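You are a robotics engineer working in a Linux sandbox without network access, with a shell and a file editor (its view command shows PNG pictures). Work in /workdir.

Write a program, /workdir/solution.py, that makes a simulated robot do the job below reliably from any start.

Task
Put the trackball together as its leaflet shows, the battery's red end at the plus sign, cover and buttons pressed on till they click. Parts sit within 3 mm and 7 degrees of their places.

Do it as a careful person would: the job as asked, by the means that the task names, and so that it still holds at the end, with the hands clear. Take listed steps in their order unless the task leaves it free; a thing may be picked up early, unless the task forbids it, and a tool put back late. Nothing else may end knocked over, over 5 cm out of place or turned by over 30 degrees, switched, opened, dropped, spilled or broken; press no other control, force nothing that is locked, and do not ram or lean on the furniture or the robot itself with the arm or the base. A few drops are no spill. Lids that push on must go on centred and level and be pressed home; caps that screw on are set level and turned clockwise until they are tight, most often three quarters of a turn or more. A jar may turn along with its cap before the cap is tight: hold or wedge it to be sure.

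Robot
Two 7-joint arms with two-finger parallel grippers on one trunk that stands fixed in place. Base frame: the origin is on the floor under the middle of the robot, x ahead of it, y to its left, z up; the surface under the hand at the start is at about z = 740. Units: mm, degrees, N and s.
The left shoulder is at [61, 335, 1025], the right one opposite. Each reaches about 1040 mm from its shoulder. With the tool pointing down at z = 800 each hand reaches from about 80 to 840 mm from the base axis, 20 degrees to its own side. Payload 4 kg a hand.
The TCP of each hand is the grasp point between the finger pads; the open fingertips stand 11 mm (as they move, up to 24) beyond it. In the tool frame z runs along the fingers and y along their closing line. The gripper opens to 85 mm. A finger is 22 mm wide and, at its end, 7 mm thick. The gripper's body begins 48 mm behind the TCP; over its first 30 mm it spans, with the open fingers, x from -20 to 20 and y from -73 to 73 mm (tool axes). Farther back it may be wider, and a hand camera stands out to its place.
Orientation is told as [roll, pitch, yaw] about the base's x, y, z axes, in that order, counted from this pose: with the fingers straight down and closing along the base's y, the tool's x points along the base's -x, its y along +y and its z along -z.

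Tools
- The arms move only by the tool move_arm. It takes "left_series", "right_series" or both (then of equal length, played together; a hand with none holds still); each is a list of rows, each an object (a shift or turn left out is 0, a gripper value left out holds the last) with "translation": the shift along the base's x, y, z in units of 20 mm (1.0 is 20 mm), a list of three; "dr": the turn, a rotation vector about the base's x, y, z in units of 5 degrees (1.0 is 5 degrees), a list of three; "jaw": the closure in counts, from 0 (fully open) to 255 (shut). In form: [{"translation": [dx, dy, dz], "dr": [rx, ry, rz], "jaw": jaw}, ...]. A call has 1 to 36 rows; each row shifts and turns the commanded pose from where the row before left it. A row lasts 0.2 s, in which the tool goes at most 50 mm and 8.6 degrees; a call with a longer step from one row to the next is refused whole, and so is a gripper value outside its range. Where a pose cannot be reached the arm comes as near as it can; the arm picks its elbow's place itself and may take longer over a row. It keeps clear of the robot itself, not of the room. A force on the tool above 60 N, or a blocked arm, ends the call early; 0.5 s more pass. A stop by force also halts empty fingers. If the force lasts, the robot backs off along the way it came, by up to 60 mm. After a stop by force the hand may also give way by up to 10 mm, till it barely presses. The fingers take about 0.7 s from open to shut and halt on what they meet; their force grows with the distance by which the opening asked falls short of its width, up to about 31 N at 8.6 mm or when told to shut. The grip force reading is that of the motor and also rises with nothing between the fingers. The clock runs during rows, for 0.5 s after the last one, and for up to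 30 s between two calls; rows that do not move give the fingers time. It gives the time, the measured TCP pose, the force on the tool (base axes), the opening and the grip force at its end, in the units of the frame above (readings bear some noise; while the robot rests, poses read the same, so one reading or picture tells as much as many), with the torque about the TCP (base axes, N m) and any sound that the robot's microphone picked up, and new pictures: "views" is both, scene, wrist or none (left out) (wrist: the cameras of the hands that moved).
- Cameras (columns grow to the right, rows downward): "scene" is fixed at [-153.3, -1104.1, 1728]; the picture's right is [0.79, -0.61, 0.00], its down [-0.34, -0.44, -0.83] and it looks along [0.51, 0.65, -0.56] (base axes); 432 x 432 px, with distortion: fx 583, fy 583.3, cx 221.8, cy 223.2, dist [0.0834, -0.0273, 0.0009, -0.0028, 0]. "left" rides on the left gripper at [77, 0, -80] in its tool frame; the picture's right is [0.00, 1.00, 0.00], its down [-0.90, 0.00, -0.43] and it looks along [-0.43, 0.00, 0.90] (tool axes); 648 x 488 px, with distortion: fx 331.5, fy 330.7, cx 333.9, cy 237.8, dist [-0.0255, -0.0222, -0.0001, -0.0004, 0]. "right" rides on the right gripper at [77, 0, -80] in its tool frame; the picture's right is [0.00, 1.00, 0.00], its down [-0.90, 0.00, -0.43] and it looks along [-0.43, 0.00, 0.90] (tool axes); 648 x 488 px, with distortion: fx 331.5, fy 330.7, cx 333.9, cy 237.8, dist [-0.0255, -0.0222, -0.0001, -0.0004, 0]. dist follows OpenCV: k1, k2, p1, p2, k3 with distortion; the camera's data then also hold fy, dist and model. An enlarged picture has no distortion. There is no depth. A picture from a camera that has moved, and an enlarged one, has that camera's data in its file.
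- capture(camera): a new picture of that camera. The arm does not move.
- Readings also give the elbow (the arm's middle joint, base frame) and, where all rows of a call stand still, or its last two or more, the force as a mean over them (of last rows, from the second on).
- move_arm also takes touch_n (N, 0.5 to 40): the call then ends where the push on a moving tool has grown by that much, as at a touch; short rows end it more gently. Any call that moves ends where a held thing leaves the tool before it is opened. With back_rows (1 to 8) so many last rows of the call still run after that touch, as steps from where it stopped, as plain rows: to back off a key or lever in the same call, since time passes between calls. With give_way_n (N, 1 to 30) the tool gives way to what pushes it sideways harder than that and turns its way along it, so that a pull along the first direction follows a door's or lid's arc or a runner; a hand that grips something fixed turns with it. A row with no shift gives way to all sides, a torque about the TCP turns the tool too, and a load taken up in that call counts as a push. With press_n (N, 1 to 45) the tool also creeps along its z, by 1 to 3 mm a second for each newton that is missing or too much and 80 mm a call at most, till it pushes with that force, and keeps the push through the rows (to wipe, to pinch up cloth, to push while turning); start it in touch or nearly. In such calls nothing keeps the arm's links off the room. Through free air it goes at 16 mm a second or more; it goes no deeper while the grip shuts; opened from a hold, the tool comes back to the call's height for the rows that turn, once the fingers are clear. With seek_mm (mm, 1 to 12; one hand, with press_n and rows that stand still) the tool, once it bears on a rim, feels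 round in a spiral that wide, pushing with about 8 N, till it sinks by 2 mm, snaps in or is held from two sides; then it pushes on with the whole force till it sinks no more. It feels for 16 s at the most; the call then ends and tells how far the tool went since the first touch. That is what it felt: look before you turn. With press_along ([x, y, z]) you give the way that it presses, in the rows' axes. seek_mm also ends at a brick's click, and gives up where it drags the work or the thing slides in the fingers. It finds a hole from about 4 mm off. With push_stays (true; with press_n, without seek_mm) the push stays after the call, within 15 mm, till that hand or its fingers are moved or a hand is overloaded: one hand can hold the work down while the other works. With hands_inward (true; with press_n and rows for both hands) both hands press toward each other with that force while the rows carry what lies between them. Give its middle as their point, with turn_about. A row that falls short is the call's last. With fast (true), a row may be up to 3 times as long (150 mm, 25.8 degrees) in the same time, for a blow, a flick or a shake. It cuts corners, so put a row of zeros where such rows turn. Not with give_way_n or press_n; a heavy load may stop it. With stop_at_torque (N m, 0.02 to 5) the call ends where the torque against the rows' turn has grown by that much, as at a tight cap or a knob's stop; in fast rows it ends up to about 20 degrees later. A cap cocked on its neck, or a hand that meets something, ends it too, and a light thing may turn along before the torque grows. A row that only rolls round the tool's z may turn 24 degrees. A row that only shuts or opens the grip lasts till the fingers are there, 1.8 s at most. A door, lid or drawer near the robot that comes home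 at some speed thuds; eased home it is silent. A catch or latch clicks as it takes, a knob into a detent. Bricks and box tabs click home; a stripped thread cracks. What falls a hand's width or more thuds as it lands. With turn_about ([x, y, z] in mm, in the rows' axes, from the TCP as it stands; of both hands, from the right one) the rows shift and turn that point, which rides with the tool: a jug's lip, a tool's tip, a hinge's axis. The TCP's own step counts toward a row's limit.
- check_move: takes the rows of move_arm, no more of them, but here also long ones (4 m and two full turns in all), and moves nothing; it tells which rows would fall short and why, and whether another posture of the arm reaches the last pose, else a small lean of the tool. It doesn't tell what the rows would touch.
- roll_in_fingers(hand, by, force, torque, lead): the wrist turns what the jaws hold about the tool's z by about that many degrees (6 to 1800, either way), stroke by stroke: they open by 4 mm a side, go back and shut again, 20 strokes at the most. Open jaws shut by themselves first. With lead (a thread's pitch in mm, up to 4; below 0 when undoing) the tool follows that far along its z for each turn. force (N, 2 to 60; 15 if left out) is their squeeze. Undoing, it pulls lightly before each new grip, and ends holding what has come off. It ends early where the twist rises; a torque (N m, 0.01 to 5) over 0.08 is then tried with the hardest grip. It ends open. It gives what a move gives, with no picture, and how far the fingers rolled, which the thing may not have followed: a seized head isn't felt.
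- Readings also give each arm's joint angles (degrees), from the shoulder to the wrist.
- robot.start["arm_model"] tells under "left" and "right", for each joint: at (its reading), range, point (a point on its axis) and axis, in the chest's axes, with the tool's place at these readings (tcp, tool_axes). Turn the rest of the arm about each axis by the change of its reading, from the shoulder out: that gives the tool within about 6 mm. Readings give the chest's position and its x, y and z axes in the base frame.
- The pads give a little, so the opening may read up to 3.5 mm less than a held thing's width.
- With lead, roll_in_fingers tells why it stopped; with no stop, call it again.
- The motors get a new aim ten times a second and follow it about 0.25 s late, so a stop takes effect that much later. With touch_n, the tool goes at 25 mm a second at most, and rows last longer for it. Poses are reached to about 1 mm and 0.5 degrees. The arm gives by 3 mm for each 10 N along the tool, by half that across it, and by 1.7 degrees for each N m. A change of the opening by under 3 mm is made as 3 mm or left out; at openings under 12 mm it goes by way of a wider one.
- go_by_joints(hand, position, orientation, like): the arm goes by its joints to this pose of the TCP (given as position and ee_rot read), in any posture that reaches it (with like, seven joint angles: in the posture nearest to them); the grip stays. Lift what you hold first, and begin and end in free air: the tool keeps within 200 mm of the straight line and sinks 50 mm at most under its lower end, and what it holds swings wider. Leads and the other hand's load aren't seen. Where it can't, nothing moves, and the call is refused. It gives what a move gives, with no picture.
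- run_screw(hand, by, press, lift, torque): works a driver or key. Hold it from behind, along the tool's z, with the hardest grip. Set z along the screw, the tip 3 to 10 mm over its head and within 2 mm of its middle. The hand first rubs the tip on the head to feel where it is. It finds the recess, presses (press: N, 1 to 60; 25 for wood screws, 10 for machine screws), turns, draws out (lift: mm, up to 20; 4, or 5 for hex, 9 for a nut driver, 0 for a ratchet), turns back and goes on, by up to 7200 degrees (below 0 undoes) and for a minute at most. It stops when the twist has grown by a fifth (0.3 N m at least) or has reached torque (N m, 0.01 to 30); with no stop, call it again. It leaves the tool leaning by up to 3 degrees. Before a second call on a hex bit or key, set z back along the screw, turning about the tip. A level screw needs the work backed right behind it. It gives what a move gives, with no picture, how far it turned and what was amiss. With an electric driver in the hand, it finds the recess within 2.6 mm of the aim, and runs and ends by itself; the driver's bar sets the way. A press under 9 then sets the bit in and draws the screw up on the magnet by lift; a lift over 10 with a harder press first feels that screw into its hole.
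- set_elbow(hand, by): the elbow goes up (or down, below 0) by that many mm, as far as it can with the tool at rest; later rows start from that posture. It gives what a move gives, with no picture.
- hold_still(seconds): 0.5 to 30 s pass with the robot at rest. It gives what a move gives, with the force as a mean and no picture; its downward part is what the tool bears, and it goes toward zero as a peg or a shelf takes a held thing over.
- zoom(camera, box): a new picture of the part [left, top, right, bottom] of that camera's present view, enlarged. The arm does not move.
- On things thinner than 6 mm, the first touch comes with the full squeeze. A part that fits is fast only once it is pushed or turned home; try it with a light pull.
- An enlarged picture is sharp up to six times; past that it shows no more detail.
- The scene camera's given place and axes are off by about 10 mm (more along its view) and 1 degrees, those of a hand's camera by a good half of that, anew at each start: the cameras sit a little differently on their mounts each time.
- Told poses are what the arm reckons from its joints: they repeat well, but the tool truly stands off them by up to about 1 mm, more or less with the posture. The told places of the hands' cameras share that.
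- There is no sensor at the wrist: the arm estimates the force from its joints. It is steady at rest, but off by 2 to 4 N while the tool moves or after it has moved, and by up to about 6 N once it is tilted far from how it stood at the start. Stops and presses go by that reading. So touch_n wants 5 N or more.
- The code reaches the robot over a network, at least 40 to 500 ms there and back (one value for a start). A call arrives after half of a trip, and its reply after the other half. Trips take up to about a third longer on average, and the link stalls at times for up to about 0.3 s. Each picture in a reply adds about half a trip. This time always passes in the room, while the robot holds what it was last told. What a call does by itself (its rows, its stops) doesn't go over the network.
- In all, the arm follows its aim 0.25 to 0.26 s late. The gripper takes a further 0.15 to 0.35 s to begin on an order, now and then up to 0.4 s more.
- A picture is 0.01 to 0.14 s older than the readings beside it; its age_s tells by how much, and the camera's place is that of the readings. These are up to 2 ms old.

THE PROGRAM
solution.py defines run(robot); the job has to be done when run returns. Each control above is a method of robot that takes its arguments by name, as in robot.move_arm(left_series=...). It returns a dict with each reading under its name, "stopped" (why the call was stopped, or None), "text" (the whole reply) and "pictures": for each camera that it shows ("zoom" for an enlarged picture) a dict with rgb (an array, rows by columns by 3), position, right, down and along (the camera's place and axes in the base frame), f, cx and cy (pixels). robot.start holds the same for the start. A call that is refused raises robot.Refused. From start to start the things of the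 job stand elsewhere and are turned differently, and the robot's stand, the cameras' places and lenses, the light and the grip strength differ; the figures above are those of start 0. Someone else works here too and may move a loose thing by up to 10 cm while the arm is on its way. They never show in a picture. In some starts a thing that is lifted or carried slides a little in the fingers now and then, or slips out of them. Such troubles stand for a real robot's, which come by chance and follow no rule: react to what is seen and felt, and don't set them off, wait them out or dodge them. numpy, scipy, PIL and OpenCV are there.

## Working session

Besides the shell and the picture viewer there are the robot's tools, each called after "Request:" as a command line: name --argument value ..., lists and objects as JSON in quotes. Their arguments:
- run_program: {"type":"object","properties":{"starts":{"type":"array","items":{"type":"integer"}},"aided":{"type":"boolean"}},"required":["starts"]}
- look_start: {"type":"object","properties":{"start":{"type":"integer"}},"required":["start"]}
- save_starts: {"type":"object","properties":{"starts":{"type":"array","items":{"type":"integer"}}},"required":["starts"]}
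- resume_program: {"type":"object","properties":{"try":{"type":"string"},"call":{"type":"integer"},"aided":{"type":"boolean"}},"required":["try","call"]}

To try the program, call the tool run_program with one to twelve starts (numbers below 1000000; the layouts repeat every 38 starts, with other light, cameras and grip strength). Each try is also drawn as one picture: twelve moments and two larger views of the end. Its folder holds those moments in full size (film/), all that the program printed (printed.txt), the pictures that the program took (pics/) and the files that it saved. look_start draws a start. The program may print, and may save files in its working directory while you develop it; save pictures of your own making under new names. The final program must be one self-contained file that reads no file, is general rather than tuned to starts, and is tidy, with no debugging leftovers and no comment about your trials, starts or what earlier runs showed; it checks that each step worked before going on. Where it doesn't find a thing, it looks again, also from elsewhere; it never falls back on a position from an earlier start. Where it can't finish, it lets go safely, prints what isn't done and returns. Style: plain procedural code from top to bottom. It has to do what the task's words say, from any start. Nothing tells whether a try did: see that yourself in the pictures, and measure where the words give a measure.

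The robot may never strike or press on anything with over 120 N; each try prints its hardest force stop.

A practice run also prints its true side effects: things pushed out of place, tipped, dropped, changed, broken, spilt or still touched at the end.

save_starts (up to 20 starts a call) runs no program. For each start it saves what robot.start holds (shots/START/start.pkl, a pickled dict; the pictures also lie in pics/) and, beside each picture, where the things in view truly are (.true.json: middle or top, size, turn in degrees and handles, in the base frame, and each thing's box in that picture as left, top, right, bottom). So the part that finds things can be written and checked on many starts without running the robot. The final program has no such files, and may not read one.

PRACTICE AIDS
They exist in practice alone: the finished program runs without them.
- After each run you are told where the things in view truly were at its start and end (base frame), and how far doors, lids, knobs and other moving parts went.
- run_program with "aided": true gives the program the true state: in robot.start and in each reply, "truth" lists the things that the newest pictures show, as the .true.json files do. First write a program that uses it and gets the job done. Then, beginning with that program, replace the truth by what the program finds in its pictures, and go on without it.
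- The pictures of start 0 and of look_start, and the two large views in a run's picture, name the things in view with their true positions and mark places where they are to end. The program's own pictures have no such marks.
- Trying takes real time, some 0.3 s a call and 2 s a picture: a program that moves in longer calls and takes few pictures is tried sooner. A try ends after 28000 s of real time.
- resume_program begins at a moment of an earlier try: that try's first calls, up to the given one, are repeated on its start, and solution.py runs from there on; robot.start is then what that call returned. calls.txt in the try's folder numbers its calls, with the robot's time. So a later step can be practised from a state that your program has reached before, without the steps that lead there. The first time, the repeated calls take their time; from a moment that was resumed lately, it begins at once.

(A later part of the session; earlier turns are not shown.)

```bash
cd /workdir/dev && python3 mk.py && wc -l *.py ../solution.py && cat mk.py z_notes.py
```

```text
   148 a_geom.py
   116 b_shapes.py
   153 c_see.py
   156 d_move.py
    70 dbg.py
    20 e1.py
    20 e2.py
    30 e3.py
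    41 e4.py
    31 e5.py
   253 e_find.py
   159 f_plan.py
   558 g_job.py
    36 lib0.py
    24 m2.py
     9 m3.py
    47 m4.py
    67 meas1.py
     6 mk.py
    15 mos.py
    27 ortho.py
    13 picks.py
    40 pts.py
    22 t1.py
     8 t2.py
    15 t3.py
    11 t4.py
    30 t5.py
    24 t6.py
    12 t7.py
    11 t8.py
    35 t9.py
    16 tab.py
     5 v1.py
    15 v2.py
    26 v3.py
    29 v4.py
    17 v5.py
    13 v6.py
    30 v7.py
    10 w1.py
    12 w2.py
    22 w3.py
    27 w4.py
    24 w5.py
    10 w6.py
    27 w7.py
     9 w8.py
     9 w9.py
    29 x_scan.py
    35 z_notes.py
  1578 ../solution.py
  4150 total
import sys,re
names=['a_geom','b_shapes','c_see','d_move','e_find','f_plan','g_job']
s=''.join(open(f'/workdir/dev/{n}.py').read().rstrip('\n')+'\n\n\n' for n in names).rstrip('\n')+'\n'
if sys.argv[1:]==['final']: s=''.join(l for l in s.splitlines(True) if not re.match(r'\s*note(_\w+)?\(',l))
else: s+=open('/workdir/dev/z_notes.py').read()+''.join(open(f'/workdir/dev/{n}.py').read() for n in sys.argv[1:])
compile(s,'solution','exec');open('/workdir/solution.py','w').write(s)


import pickle
np.set_printoptions(precision=2, suppress=True, linewidth=200)
LOG = {"views": 0, "clock": 0.0, "file": open("notes.txt", "w")}
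def fmt(a):
    if isinstance(a, float): return "%.2f" % a
    if isinstance(a, list):
        try: return str(np.array(a, float)).replace("\n", "")
        except Exception: return str(a)
    return str(a)
def note(*args):
    print("%6.1f v%d" % (LOG["clock"], LOG["views"]), *map(fmt, args), flush=True, file=LOG["file"])
    if args[0] in ("SETBACK",): print(LOG["clock"], *args)
def note_view(job, view):
    v = {k: view[k] for k in view if k != "rgb"}
    v.update(rgb=cv2.imencode(".png", view["rgb"])[1], clock=LOG["clock"], mounts={h: m.copy() for h, m in job["mounts"].items()}, base=job["base"],
             fitted=list(job["fitted"]), loose=[dict(p) for p in job["loose"]], leaflets=job["leaflets"], truth=job["readings"].get("truth"))
    with open("views.pkl", "ab") as f: pickle.dump(v, f)
    LOG["views"] += 1
def note_reply(job, name, arguments, reply):
    LOG["clock"] = reply.get("clock", LOG["clock"])
    odd = [l[:260] for l in reply["text"].split("\n") if name not in ("capture", "zoom") and not l.startswith(("left", "right", "clock", "chest")) and l.strip()]
    if odd: note("    [%s]" % name, odd)
def note_state(job):
    note("base", job["base"][:3, 3], heading(job["base"]), "leaflet", [f[:2, 3] for f in job["leaflets"]])
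    for p in job["loose"]: note("  ", p["kind"], p["pose"][:3, 3], heading(p["pose"]), "up", p["pose"][2, :3])
NAMES = {"sensor": "sensor board", "battery": "blue battery", "cup": "bearing cup", "cover": "palm cover", "button": "click button", "ball": "trackball ball"}
MID = {"sensor": 5, "battery": 0, "cup": 8, "cover": 12, "button": 11, "ball": 0}
def truth_of(job, kind, pose=None):
    T = [t for t in job["readings"].get("truth") or [] if NAMES[kind].split()[-1] == t["name"].split()[-1]]
    if not T: return ""
    if pose is None: return [(t["centre"], t["yaw"], t["tilt"]) for t in T]
    c = apply(pose, [0, 0, MID[kind]]); t = min(T, key=lambda t: norm(c - t["centre"]))
    return "ERR %s tilt true %s est %.1f" % (c - t["centre"], t["tilt"], math.degrees(math.asin(abs(pose[2, 0])) if kind == "battery" else math.acos(np.clip(pose[2, 2], -1, 1))))
```

```bash
cd /workdir/dev && cat a_geom.py b_shapes.py
```

```text
import functools
import math

import cv2
import numpy as np
from scipy.spatial import ConvexHull
from scipy.spatial.transform import Rotation

# ---------------------------------------------------------------------------
# Poses are 4 x 4 matrices, in mm and degrees.
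# ---------------------------------------------------------------------------


def shift(x=0.0, y=0.0, z=0.0):
    pose = np.eye(4)
    pose[:3, 3] = x, y, z
    return pose


def turn(x=0.0, y=0.0, z=0.0):
    """A pose that only turns, by this rotation vector."""
    pose = np.eye(4)
    pose[:3, :3] = Rotation.from_rotvec([x, y, z], degrees=True).as_matrix()
    return pose


def nudge(pose, step):
    """Shifts a pose by step[:3] and turns it about its own origin by step[3:], in its parent's axes."""
    out = turn(*step[3:]) @ pose
    out[:3, 3] = pose[:3, 3] + step[:3]
    return out


def inverse(pose):
    return np.linalg.inv(pose)


def apply(pose, points):
    return np.asarray(points, float) @ pose[:3, :3].T + pose[:3, 3]


def step_between(start, end):
    """The step for which nudge(start, step) is end."""
    spin = Rotation.from_matrix(end[:3, :3] @ start[:3, :3].T).as_rotvec(degrees=True)
    return np.r_[end[:3, 3] - start[:3, 3], spin]


def heading(pose):
    return math.degrees(math.atan2(pose[1, 0], pose[0, 0]))


def norm(vector):
    return float(np.linalg.norm(vector))


def unit(vectors):
    return vectors / (np.linalg.norm(vectors, axis=-1, keepdims=True) + 1e-12)


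# ---------------------------------------------------------------------------
# Shapes: convex solids, and points along their edges to look for in pictures.
# ---------------------------------------------------------------------------


def rounded(length, width, radius=0.0, x=0.0, y=0.0, steps=6):
    """The corners of a rectangle with rounded corners."""
    corners = []
    for quarter, (sx, sy) in enumerate([(1, 1), (-1, 1), (-1, -1), (1, -1)]):
        for angle in np.radians(90 * quarter + np.linspace(0, 90, steps + 1 if radius else 1)):
            corners.append([x + sx * (length / 2 - radius) + radius * math.cos(angle),
                            y + sy * (width / 2 - radius) + radius * math.sin(angle)])
    return np.array(corners)


def circle(radius, x=0.0, y=0.0, steps=36):
    angles = np.arange(steps) * 2 * math.pi / steps
    return np.c_[x + radius * np.cos(angles), y + radius * np.sin(angles)]


def layers(*outlines):
    """Stacks (outline, height) pairs into a cloud of corners."""
    return np.vstack([np.c_[outline, np.full(len(outline), z)] for outline, z in outlines])


def box(x0, x1, y0, y1, z0, z1):
    return np.array([[x, y, z] for x in (x0, x1) for y in (y0, y1) for z in (z0, z1)], float)


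def edge_points(a, b, face1, face2, spacing):
    count = max(1, round(norm(b - a) / spacing))
    return [np.r_[a + (b - a) * (k + 0.5) / count, unit(b - a), face1, face2] for k in range(count)]


def solid(corners, tone=None, spacing=2.0):
    """The convex hull of the corners. With a tone, its outline is looked for in pictures."""
    hull = ConvexHull(corners)
    edges = []
    for face, neighbours in enumerate(hull.neighbors if tone else []):
        for k, other in enumerate(neighbours):
            normal, other_normal = hull.equations[face, :3], hull.equations[other, :3]
            if other > face and normal @ other_normal < 0.99999:
                a, b = corners[np.delete(hull.simplices[face], k)]
                edges += edge_points(a, b, normal, other_normal, spacing)
    return {"corners": corners[hull.vertices], "planes": np.unique(hull.equations.round(5), axis=0),
            "edges": np.reshape(edges, (-1, 12)), "tone": tone}


def marking(outline, z, tone, spacing=1.5, hole=False):
    """The border of a flat patch that faces up, or of a hole in one; the outline runs anticlockwise."""
    corners = layers((outline, z))
    up = np.array([0.0, 0.0, 1.0])
    edges = []
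    for a, b in zip(corners, np.roll(corners, -1, axis=0)):
        outward = unit(np.cross(b - a, up)) * (-1 if hole else 1)
        edges += edge_points(a, b, up, unit(0.01 * outward - up), spacing)
    return {"edges": np.array(edges), "tone": tone}


def placed(pieces, pose):
    """The pieces of a shape, carried to a pose."""
    out, back = [], inverse(pose)
    for piece in pieces:
        edges = (piece["edges"].reshape(-1, 3) @ pose[:3, :3].T).reshape(-1, 12)
        edges[:, :3] += pose[:3, 3]
        out.append({"edges": edges, "tone": piece["tone"]})
        if "planes" in piece:
            out[-1].update(corners=apply(pose, piece["corners"]), planes=piece["planes"] @ back)
    return out


def solids_of(pieces):
    return [piece for piece in pieces if "planes" in piece]


def rays_hit(pieces, starts, ends, margin=0.0):
    """Which of the segments pass through one of the solids, grown by the margin."""
    starts, ends = np.broadcast_arrays(starts, ends)
    hit = np.zeros(len(starts), bool)
    for piece in solids_of(pieces):
        normals, offsets = piece["planes"][:, :3], piece["planes"][:, 3] - margin
        a, b = starts @ normals.T + offsets, ends @ normals.T + offsets
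        crossing = a / np.where(abs(a - b) < 1e-9, 1e-9, a - b)
        enter = np.where(a > 0, np.where(b > 0, 2.0, crossing), 0.0).max(axis=1, initial=0.0)
        leave = np.where((a <= 0) & (b > 0), crossing, 1.0).min(axis=1, initial=1.0)
        hit |= enter < leave
    return hit


# ---------------------------------------------------------------------------
# The trackball's parts and the gripper. A part's frame lies in the middle of
# its underside, x along its length; that of battery and ball lies in their centre.
# ---------------------------------------------------------------------------

TABLE = 740.0
BAY, WELL = -43.0, 26.15  # where the battery bay and the ball's well lie along the base's y


def base_shape():
    a, b = 4.65, 1.12
    cross = np.array([[a, -b], [a, b], [b, b], [b, a], [-b, a], [-b, b], [-a, b], [-a, -b], [-b, -b], [-b, -a], [b, -a], [b, -b]])
    plate = rounded(127, 135, 15)
    pieces = [solid(layers((plate, 1.2), (plate, 9), (rounded(125, 133, 14), 10)), "grey", 4.0),
              marking(cross + [46.4, -42.4], 10.1, "light", 1.3), marking(rounded(4.5, 24.9, 0, 30.5, BAY), 27, "red", 2.5)]
    for side in (1, -1):
        pin, point = circle(2, 17.05 * side, WELL, 10), circle(0.75, 17.05 * side, WELL, 10)
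        pieces += [solid(layers((pin, 10), (pin, 15.6), (point, 17.8)), "light", 2.5),
                   solid(box(26 * side, 33 * side, BAY - 12.5, BAY + 12.5, 10, 26.9)),
                   solid(box(41.7 * side, 52.7 * side, 6.3, 38.3, 10, 20))]
        pieces += [solid(box(18 * side, 22 * side, BAY + 8 * k, BAY + 12 * k, 10, 20)) for k in (1, -1)]
    for angle in (45, 135, 225, 315):
        pieces += [solid(apply(shift(y=WELL) @ turn(z=angle), box(inner, 31, -4, 4, 10, top)))
                   for inner, top in ((22, 21), (27, 29))]
    return pieces


def sensor_shape():
    return [solid(box(-21.85, 21.85, -11.9, 11.9, 0.3, 1.8), "green"), solid(box(-9, 9, -11.9, 11.9, 1.8, 10), "dark"),
            marking(circle(3, steps=12), 10, "red"),
            *[marking(circle(2.75, x, 0, 12), 1.8, "green", hole=True) for x in (17, -17)]]


def battery_shape():
    return [solid(layers((circle(7.1, steps=32), start), (circle(7.1, steps=32), end))[:, [2, 0, 1]], tone)
            for start, end, tone in ((-24.9, 11, "blue"), (11, 23.2, "red"))]


def cup_shape():
    wall = circle(26.15, steps=48)
    return [solid(layers((wall, 0), (wall, 15.5), (circle(25.65, steps=48), 16)), "white", 4.0),
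            marking(circle(23), 16, "light", 4.0, hole=True),
            *placed([marking(circle(14), 0, "white", 4.0, hole=True)], turn(x=180))]


def cover_shape():
    rim = rounded(77.7, 37.5, 8)
    return [solid(layers((rim, 19), (rim, 22), (rounded(73.7, 33.5, 6), 24)), "green", 2.5),
            solid(box(-36.5, 36.5, -16.75, 16.75, 0, 19), "green", 2.5)]


def button_shape():
    rim, face = rounded(51.3, 19.5, 5), rounded(48.3, 16.5, 3.5)
    return [solid(layers((face, 10), (rim, 11.5), (rim, 20.5), (face, 22)), "orange"),
            solid(box(-13, 13, -2, 2, 0, 10), "dark")]


def ball_shape():
    k = np.arange(400) + 0.5
    height, around = 1 - 2 * k / len(k), k * math.pi * (3 - math.sqrt(5))
    across = np.sqrt(1 - height ** 2)
    return [solid(21.6 * np.c_[across * np.cos(around), across * np.sin(around), height], "red", 6.0)]


def leaflet_shape():
    """The leaflet and its prop, with room to spare at the sides; its frame lies in the middle of its foot."""
    return [solid(np.vstack([box(0, 193, -240, 240, -1, 0), box(153, 160, -240, 240, 264, 265)]))]


SHAPES = {"base": base_shape(), "sensor": sensor_shape(), "battery": battery_shape(), "cup": cup_shape(),
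          "cover": cover_shape(), "button": button_shape(), "ball": ball_shape(), "leaflet": leaflet_shape()}
CRADLE = [solid(box(-20, 20, -16, 16, -11, -3))]  # what a raised battery lies in, in the battery's frame

# Where each kind of part belongs in the base's frame, and in how many turns about its own z it is the same.
SEATS = {"sensor": [shift(0, WELL, 10)], "battery": [shift(0, BAY, 17)], "cup": [shift(0, WELL, 21)],
         "cover": [shift(0, BAY, 11)], "button": [shift(x, 22.3, 12) @ turn(z=90) for x in (47.1, -47.1)],
         "ball": [shift(0, WELL, 42)]}
SYMMETRY = {"sensor": 2, "battery": 1, "cup": 24, "cover": 2, "button": 2, "ball": 24}


def fingertip(width):
    """How far the fingertips stand beyond the TCP at this opening."""
    return math.sqrt(57.5 ** 2 - (width / 2 - 5.7) ** 2) - 33


@functools.lru_cache(maxsize=None)
def visible_pads(width):
    """The finger pads as the camera sees them, and the links that hide their rear ends."""
    tip, inner = fingertip(width), width / 2
    outline = rounded(21.6, 75, 4.5, 0, tip - 37.2, 3)
    outline[:, 1] = np.maximum(outline[:, 1], tip - 37.2)
    pad = layers((outline, inner + 0.1), (outline, inner + 6.8))[:, [0, 2, 1]]
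    links = [solid(box(-8, 8, inner + 7, inner + 14, tip - 60, tip - 8) * [1, side, 1]) for side in (1, -1)]
    return [solid(pad * [1, side, 1], "dark") for side in (1, -1)], links + [solid(box(-20, 20, -70, 70, -90, tip - 38))]


@functools.lru_cache(maxsize=None)
def finger_shape(width):
    """Pads, their links and the palm, in the tool's frame."""
    tip, inner = fingertip(width), width / 2
    knuckle = box(-14, 14, inner + 2, inner + 32, tip - 48, tip - 38)
    crank = 0.68 - 0.8 * width / 85
    span, level = 37.6 + 31.7 * math.cos(crank), 31.7 * math.sin(crank) - 83.5
    finger = [(box(-11, 11, inner, inner + 7.5, tip - 37.5, tip), 2.0),
              (np.vstack([box(-7.5, 7.5, inner + 6, inner + 13.5, tip - 20, tip - 6.5), knuckle]), 3.0),
              (np.vstack([knuckle, box(-14, 14, 0, span, level - 8, level + 6), box(-20, 20, 0, 36, -78, -48)]), 8.0)]
    return [solid(corners * [1, side, 1], "dark", spacing) for corners, spacing in finger for side in (1, -1)]


@functools.lru_cache(maxsize=None)
def hand_shape(width):
    """The fingers, with the gripper's body, its camera and the wrist."""
    body = [box(-54, 40, -45, 45, -130, -78), box(66, 100, -22, 22, -125, -81), box(-47, 84, -47, 47, -330, -125)]
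    return finger_shape(width) + [solid(corners, "dark", 15.0) for corners in body]
```

```bash
cd /workdir/dev && cat c_see.py d_move.py
```

```text
# ---------------------------------------------------------------------------
# Pictures, and fitting shapes to the edges in them
# ---------------------------------------------------------------------------

CAMERA_ON_TOOL = shift(77, 0, -80) @ turn(y=-25.5) @ turn(z=90)

# For each tone: two ways to weigh log red, green and blue, of which one falls by about 1 or more
# on the way out of a thing of that colour.
TONES = {"dark": [[-2.4, -2.4, 0.8]] * 2, "light": [[1.2, 1.2, 1.6]] * 2, "white": [[-8, 0, 10], [0, 0, 2]],
         "red": [[4, -4, 0]] * 2, "orange": [[5, -2.5, -2.5], [5, -5, 0]], "green": [[-6.7, 6.7, 0]] * 2,
         "blue": [[-3.3, 0, 3.3]] * 2, "grey": [[-4, -1, 4.5]] * 2}
STILL_COLOURED = {"red": 4.0, "orange": 5.3, "green": 1.5, "blue": 0.4}  # above this level the colour has not ended


def make_view(picture, hand, width):
    """A hand camera's picture, with the told poses of camera and tool and the opening of the fingers."""
    camera = np.eye(4)
    axes = np.array([picture["right"], picture["down"], picture["along"]], float).T
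    camera[:3, :3] = Rotation.from_matrix(axes).as_matrix()
    camera[:3, 3] = picture["position"]
    return {"hand": hand, "rgb": np.ascontiguousarray(picture["rgb"]), "width": width,
            "tool": camera @ inverse(CAMERA_ON_TOOL),
            "focal": np.array([picture["f"], picture.get("fy", picture["f"])], float),
            "centre": np.array([picture["cx"], picture["cy"]], float),
            "dist": np.array(picture.get("dist", np.zeros(5)), float)}


def camera_pose(view, mounts):
    return view["tool"] @ nudge(CAMERA_ON_TOOL, mounts[view["hand"]])


def project(view, points):
    """Pixels of points that are given in the camera's frame."""
    flat = np.clip(points[..., :2] / np.maximum(points[..., 2:], 1.0), -1.4, 1.4)
    x, y = flat[..., 0], flat[..., 1]
    k1, k2, p1, p2, k3 = view["dist"]
    r2 = x * x + y * y
    gain = 1 + r2 * (k1 + r2 * (k2 + r2 * k3))
    bent = np.stack([x * gain + 2 * p1 * x * y + p2 * (r2 + 2 * x * x),
                     y * gain + 2 * p2 * x * y + p1 * (r2 + 2 * y * y)], axis=-1)
    return bent * view["focal"] + view["centre"]


def in_picture(view, pixels, border=2.0):
    height, width = view["rgb"].shape[:2]
    return ((pixels >= border) & (pixels <= [width - 1 - border, height - 1 - border])).all(axis=-1)


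def sample(image, pixels):
    """The image's values at a two-dimensional array of pixels."""
    pixels = pixels.astype(np.float32)
    return cv2.remap(image, pixels[..., 0], pixels[..., 1], cv2.INTER_LINEAR, borderMode=cv2.BORDER_REPLICATE)


def outline_in_view(view, camera, pieces, pose, blockers):
    """The points of a thing's outline that a view shows: place, pixel, outward normal, px per mm and tone."""
    eye = apply(inverse(pose), camera[:3, 3])
    to_camera = inverse(camera) @ pose
    edges, tones, on_solid = [np.zeros((0, 12))], [], []
    for piece in pieces:
        towards = eye - piece["edges"][:, :3]
        facing = [(piece["edges"][:, k:k + 3] * towards).sum(axis=1) > 0 for k in (6, 9)]
        edges.append(piece["edges"][facing[0] != facing[1] if "planes" in piece else facing[0]])
        tones += [piece["tone"]] * len(edges[-1])
        on_solid += ["planes" in piece] * len(edges[-1])
    edges, tones, on_solid = np.vstack(edges), np.array(tones, str), np.array(on_solid, bool)
    points, towards = edges[:, :3], unit(eye - edges[:, :3])
    outward = unit(np.cross(edges[:, 3:6], towards))
    outward *= np.sign((outward * (edges[:, 6:9] + edges[:, 9:12])).sum(axis=1))[:, None]
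    local = apply(to_camera, points)
    pixels = project(view, local)
    along = project(view, apply(to_camera, points + 0.1 * edges[:, 3:6])) - pixels
    normals = unit(np.c_[along[:, 1], -along[:, 0]])
    normals *= np.sign(((project(view, apply(to_camera, points + outward)) - pixels) * normals).sum(axis=1))[:, None]
    scale = view["focal"][0] / np.maximum(local[:, 2], 1.0)
    keep = in_picture(view, pixels, 4.0) & (local[:, 2] > 30) & (np.linalg.norm(along, axis=1) > 0.03 * scale)
    beside = points + 0.5 * outward
    for piece in solids_of(pieces):
        same = (on_solid & (tones == piece["tone"]))[keep, None]
        keep[keep] = ~rays_hit([piece], (beside + towards * 0.6)[keep] - 80 * same * towards[keep], eye, -0.1)
    keep[keep] = ~rays_hit(blockers, apply(pose, points + 2.0 * towards)[keep], camera[:3, 3], 0.7)
    return {"points": points[keep], "pixels": pixels[keep], "normals": normals[keep], "scale": scale[keep],
            "tones": tones[keep]}


def find_edges(view, outline, reach):
    """Looks along each outline normal, up to reach mm, for the step in its tone. Gives offsets (px) and weights."""
    count = len(outline["pixels"])
    if not count:
        return np.zeros(0), np.zeros(0)
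    if "smooth" not in view:
        view["smooth"] = cv2.GaussianBlur(view["rgb"].astype(np.float32), (0, 0), 0.7)
    half = 12
    spacing = np.maximum(reach * outline["scale"] / half, 0.45)
    along = np.arange(-half - 4, half + 5) * spacing[:, None]
    normals = outline["normals"]
    line = outline["pixels"][:, None] + along[..., None] * normals[:, None]
    tangent = (np.c_[-normals[:, 1], normals[:, 0]] * np.clip(0.3 * outline["scale"], 0.5, 2.0)[:, None])[:, None]
    colours = np.mean([sample(view["smooth"], line + k * tangent) for k in (-2, -1, 0, 1, 2)], axis=0)
    level = np.einsum("nkc,nwc->nkw", np.log(colours + 8.0), np.array([TONES[tone] for tone in outline["tones"]]))
    before, beyond = (level[:, :-8] + level[:, 1:-7] + level[:, 2:-6]) / 3, (level[:, 6:-2] + level[:, 7:-1] + level[:, 8:]) / 3
    ended = level[:, 8:, :1] < np.array([STILL_COLOURED.get(tone, np.inf) for tone in outline["tones"]])[:, None, None]
    drop = (before - beyond) * ended
    merit = (np.minimum(drop, 4) + 0.8 * (level[:, 3:-5] - level[:, 5:-3]) * ended).max(axis=2)
    distance = abs(along[:, 4:-4]) / np.maximum(reach * outline["scale"], 2.0)[:, None]
    best = np.argmax(np.where(distance <= 1, merit * (1 - 0.3 * distance ** 2), -9), axis=1)
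    rows = np.arange(count)
    # The edge lies where the light is half way between those of its two sides.
    window = colours[rows[:, None], best[:, None] + np.arange(9)] ** 2.2
    inside, outside = window[:, :2].mean(axis=1), window[:, -2:].mean(axis=1)
    contrast = inside - outside
    share = ((window - outside[:, None]) * contrast[:, None]).sum(axis=2) / ((contrast ** 2).sum(axis=1) + 1e-6)[:, None]
    offsets = (best - half + np.clip(share, 0, 1).sum(axis=1) - 4.5) * spacing
    return offsets, np.clip(drop[rows, best].max(axis=1) - 0.6, 0, 1)


def fit(terms, start, sigma, reaches):
    """Finds the parameters that lay outlines onto the edges in pictures.

    A term is (view, pieces, poses, blockers), where poses(parameters) gives the camera's and the thing's pose.
    Gives the parameters, and for each term the number of outline points in view and of those that lie on an edge.
    """
    start, sigma = np.array(start, float), np.array(sigma, float)
    params, counts = start.copy(), []
    for reach in reaches:
        slopes, misses, weights, sizes, scales = [], [], [], [], []
        for view, pieces, poses, blockers in terms:
            camera, pose = poses(params)
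            outline = outline_in_view(view, camera, pieces, pose, blockers)
            offsets, found = find_edges(view, outline, reach)
            columns = []
            for delta in np.eye(len(params)) * 0.01:
                camera, pose = poses(params + delta)
                moved = project(view, apply(inverse(camera) @ pose, outline["points"])) - outline["pixels"]
                columns.append((moved * outline["normals"]).sum(axis=1) / outline["scale"] / 0.01)
            slopes.append(np.array(columns).T * sigma)
            misses.append(offsets / outline["scale"])
            weights.append(found)
            scales.append(outline["scale"])
            sizes.append(len(found))
        slopes, misses, weights, scales = np.vstack(slopes), *map(np.concatenate, (misses, weights, scales))
        noise = np.maximum(0.15 + 0.35 / scales, 0.2 * reach)
        step = np.zeros(len(params))
        for slack in (4.0, 2.5, 1.5, 1.0, 1.0):
            trust = weights / (1 + ((misses - slopes @ step) / (slack * noise)) ** 2) ** 2 / (2 * noise) ** 2
            stiffness = slopes.T @ (slopes * trust[:, None]) + np.eye(len(params))
            step = np.linalg.solve(stiffness, slopes.T @ (trust * misses) - (params - start) / sigma)
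        params = params + step * sigma
        on_edge = (weights > 0.2) & (abs(misses - slopes @ step) < 2 * noise)
        counts = [(len(part), int(part.sum())) for part in np.split(on_edge, np.cumsum(sizes)[:-1])]
    return params, np.array(counts)


# ---------------------------------------------------------------------------
# Moving the arms
# ---------------------------------------------------------------------------

SIDE = {"left": 1, "right": -1}
DOWN = turn(y=180)


def tool_at(x, y, z, yaw=0.0, pitch=0.0, roll=0.0):
    return shift(x, y, z) @ turn(z=yaw) @ turn(y=pitch) @ turn(x=roll) @ DOWN


def angles_of(tool):
    """Yaw, pitch and roll of a tool pose."""
    return Rotation.from_matrix((tool @ DOWN)[:3, :3]).as_euler("ZYX", degrees=True)


def raised(pose, by):
    return shift(z=by) @ pose


def wrapped(angle):
    return (angle + 180) % 360 - 180


def postures(hand, tools):
    """Joint angles for a stack of tool poses with the elbow up, and the wrist's distance from the shoulder."""
    side = SIDE[hand]
    span = tools[:, :3, 3] - 309.5 * tools[:, :3, 2] - [60, 330 * side, 1025]
    stretch = np.linalg.norm(span, axis=1, keepdims=True)
    line = span / stretch
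    forward = np.minimum((421 ** 2 - 314.5 ** 2 + stretch ** 2) / (2 * stretch), 420.9)
    elbow = forward * line + np.sqrt(421 ** 2 - forward ** 2) * unit([0, 0, 1] - line * line[:, 2:])
    upper, lower, pointing = unit(elbow), unit(span - elbow), tools[:, :3, 2]
    elbow_axis, wrist_axis = unit(np.cross([0, 0, 1], line)), unit(np.cross(lower, pointing))

    def angle(a, b, axis):
        return np.degrees(np.arctan2((np.cross(a, b) * axis).sum(axis=1), (a * b).sum(axis=1)))

    joints = np.c_[-side * np.degrees(np.arctan2(line[:, 1], line[:, 0])), np.degrees(np.arccos(upper[:, 2])),
                   np.zeros(len(tools)), angle(upper, lower, elbow_axis), side * angle(elbow_axis, wrist_axis, lower),
                   angle(lower, pointing, wrist_axis), side * angle(wrist_axis, -tools[:, :3, 1], pointing)]
    return joints, stretch[:, 0]


def strain(hand, tools):
    """How near each tool pose is to the arm's limits: 0 is at ease, over 1 is out of reach."""
    joints, stretch = postures(hand, np.asarray(tools))
    return np.max([np.zeros(len(joints)), (stretch - 700) / 30, (abs(joints[:, 6]) - 150) / 20,
                   (joints[:, 5] - 100) / 13, (30 - joints[:, 5]) / 16, (joints[:, 3] - 125) / 15,
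                   (abs(joints[:, 4]) - 120) / 40], axis=0)


def path_between(start, end, laps=0, stride=40.0):
    """Tool poses on the straight way between two, with this many extra turns about the upright."""
    first, last = np.r_[start[:3, 3], angles_of(start)], np.r_[end[:3, 3], angles_of(end)]
    change = last - first
    change[3] = wrapped(change[3]) + 360 * laps
    count = max(1, math.ceil(max(norm(change[:3]) / stride, abs(change[3:]).sum() / 8.0)))
    return [tool_at(*(first + change * (k + 1) / count)) for k in range(count)]


def way_round(hand, start, end, last_joint, stride=40.0):
    """The path between two tool poses on which the last joint stays in its range."""
    options = []
    for laps in (0, 1, -1):
        path = path_between(start, end, laps, stride)
        roll = np.unwrap(np.r_[last_joint, postures(hand, np.array(path))[0][:, 6]], period=360)
        options.append((max(abs(roll[-1]) - 176, 0), len(path), laps, path))
    return min(options, key=lambda option: option[:3])[3]


def drawn_in(hand, tool):
    """The pose, drawn toward the shoulder as far as it lies out of reach."""
    span = tool[:3, 3] - 309.5 * tool[:3, 2] - [60, 330 * SIDE[hand], 1025]
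    excess = max(0.0, norm(span[:2]) - math.sqrt(max(730 ** 2 - span[2] ** 2, 0)))
    return shift(*(-unit(span[:2]) * excess)) @ tool


def command(job, name, **arguments):
    """Calls one of the robot's controls and keeps its readings."""
    reply = getattr(job["robot"], name)(**arguments)
    job["readings"].update({key: value for key, value in reply.items() if key != "pictures"})
    job["clicks"] += any(sound in str(reply.get("heard")) for sound in ("snap", "click"))
    note_reply(job, name, arguments, reply)
    return reply


def read_tool(job, hand):
    roll, pitch, yaw = job["readings"][hand + "_ee_rot"]
    return tool_at(*job["readings"][hand + "_position"], yaw, pitch, roll)


def tool_pose(job, hand):
    """Where the tool is, in the frame in which its camera's last picture was told."""
    return nudge(read_tool(job, hand), job["offsets"][hand])


def opening(job, hand):
    return float(job["readings"][hand + "_grip_width"])


def jaw_counts(width):
    return int(round(np.interp(width, [0, 8.8, 18.4, 31.2, 45.1, 58.3, 72.5, 85.2], [255, 230, 200, 160, 120, 80, 40, 0])))


def follow(job, hand, path, width=None, **options):
    """Takes the tool through a list of poses. Gives the last reply; its "stopped" tells of an early end."""
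    rows = []
    for start, end in zip([tool_pose(job, hand)] + path, path):
        step = step_between(start, end)
        rows.append({"translation": (step[:3] / 20).tolist(), "dr": (step[3:] / 5).tolist()})
        if width is not None:
            rows[-1]["jaw"] = jaw_counts(width)
    for first in range(0, len(rows), 36):
        reply = command(job, "move_arm", **{hand + "_series": rows[first:first + 36]}, **options)
        if reply["stopped"]:
            break
    return reply


def move_to(job, hand, tool, stride=25.0, width=None, **options):
    return follow(job, hand, path_between(tool_pose(job, hand), tool, 0, stride), width, **options)


def set_fingers(job, hand, width):
    return command(job, "move_arm", **{hand + "_series": [{"jaw": jaw_counts(width)}, {}]})


def look(job, hand, target=None, radius=60.0):
    """A picture from a hand's camera: all of its view, or enlarged around a point."""
    if target is None:
        picture = command(job, "capture", camera=hand)["pictures"][hand]
    else:
        whole = make_view(job["robot"].start["pictures"][hand], hand, 0.0)
        whole["tool"] = tool_pose(job, hand)
        local = apply(inverse(camera_pose(whole, job["mounts"])), target)
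        size = np.array(whole["rgb"].shape[1::-1], float)
        half = size * np.clip(radius * whole["focal"][0] / max(local[2], 50) / size[1], 0.1, 0.5)
        middle = np.clip(project(whole, local), half, size - half)
        window = [int(edge) for edge in np.r_[middle - half, middle + half]]
        picture = command(job, "zoom", camera=hand, box=window)["pictures"]["zoom"]
    view = make_view(picture, hand, opening(job, hand))
    view["tool"][:3, 3] -= job["biases"][hand]
    job["offsets"][hand] = step_between(read_tool(job, hand), view["tool"])
    note_view(job, view)
    return view


def aimed_at(target, distance, yaw, pitch):
    """The tool pose from which the camera looks straight at a point."""
    tool = tool_at(0, 0, 0, yaw, pitch)
    camera = tool @ CAMERA_ON_TOOL
    return shift(*(target - distance * camera[:3, 2] - camera[:3, 3])) @ tool
```

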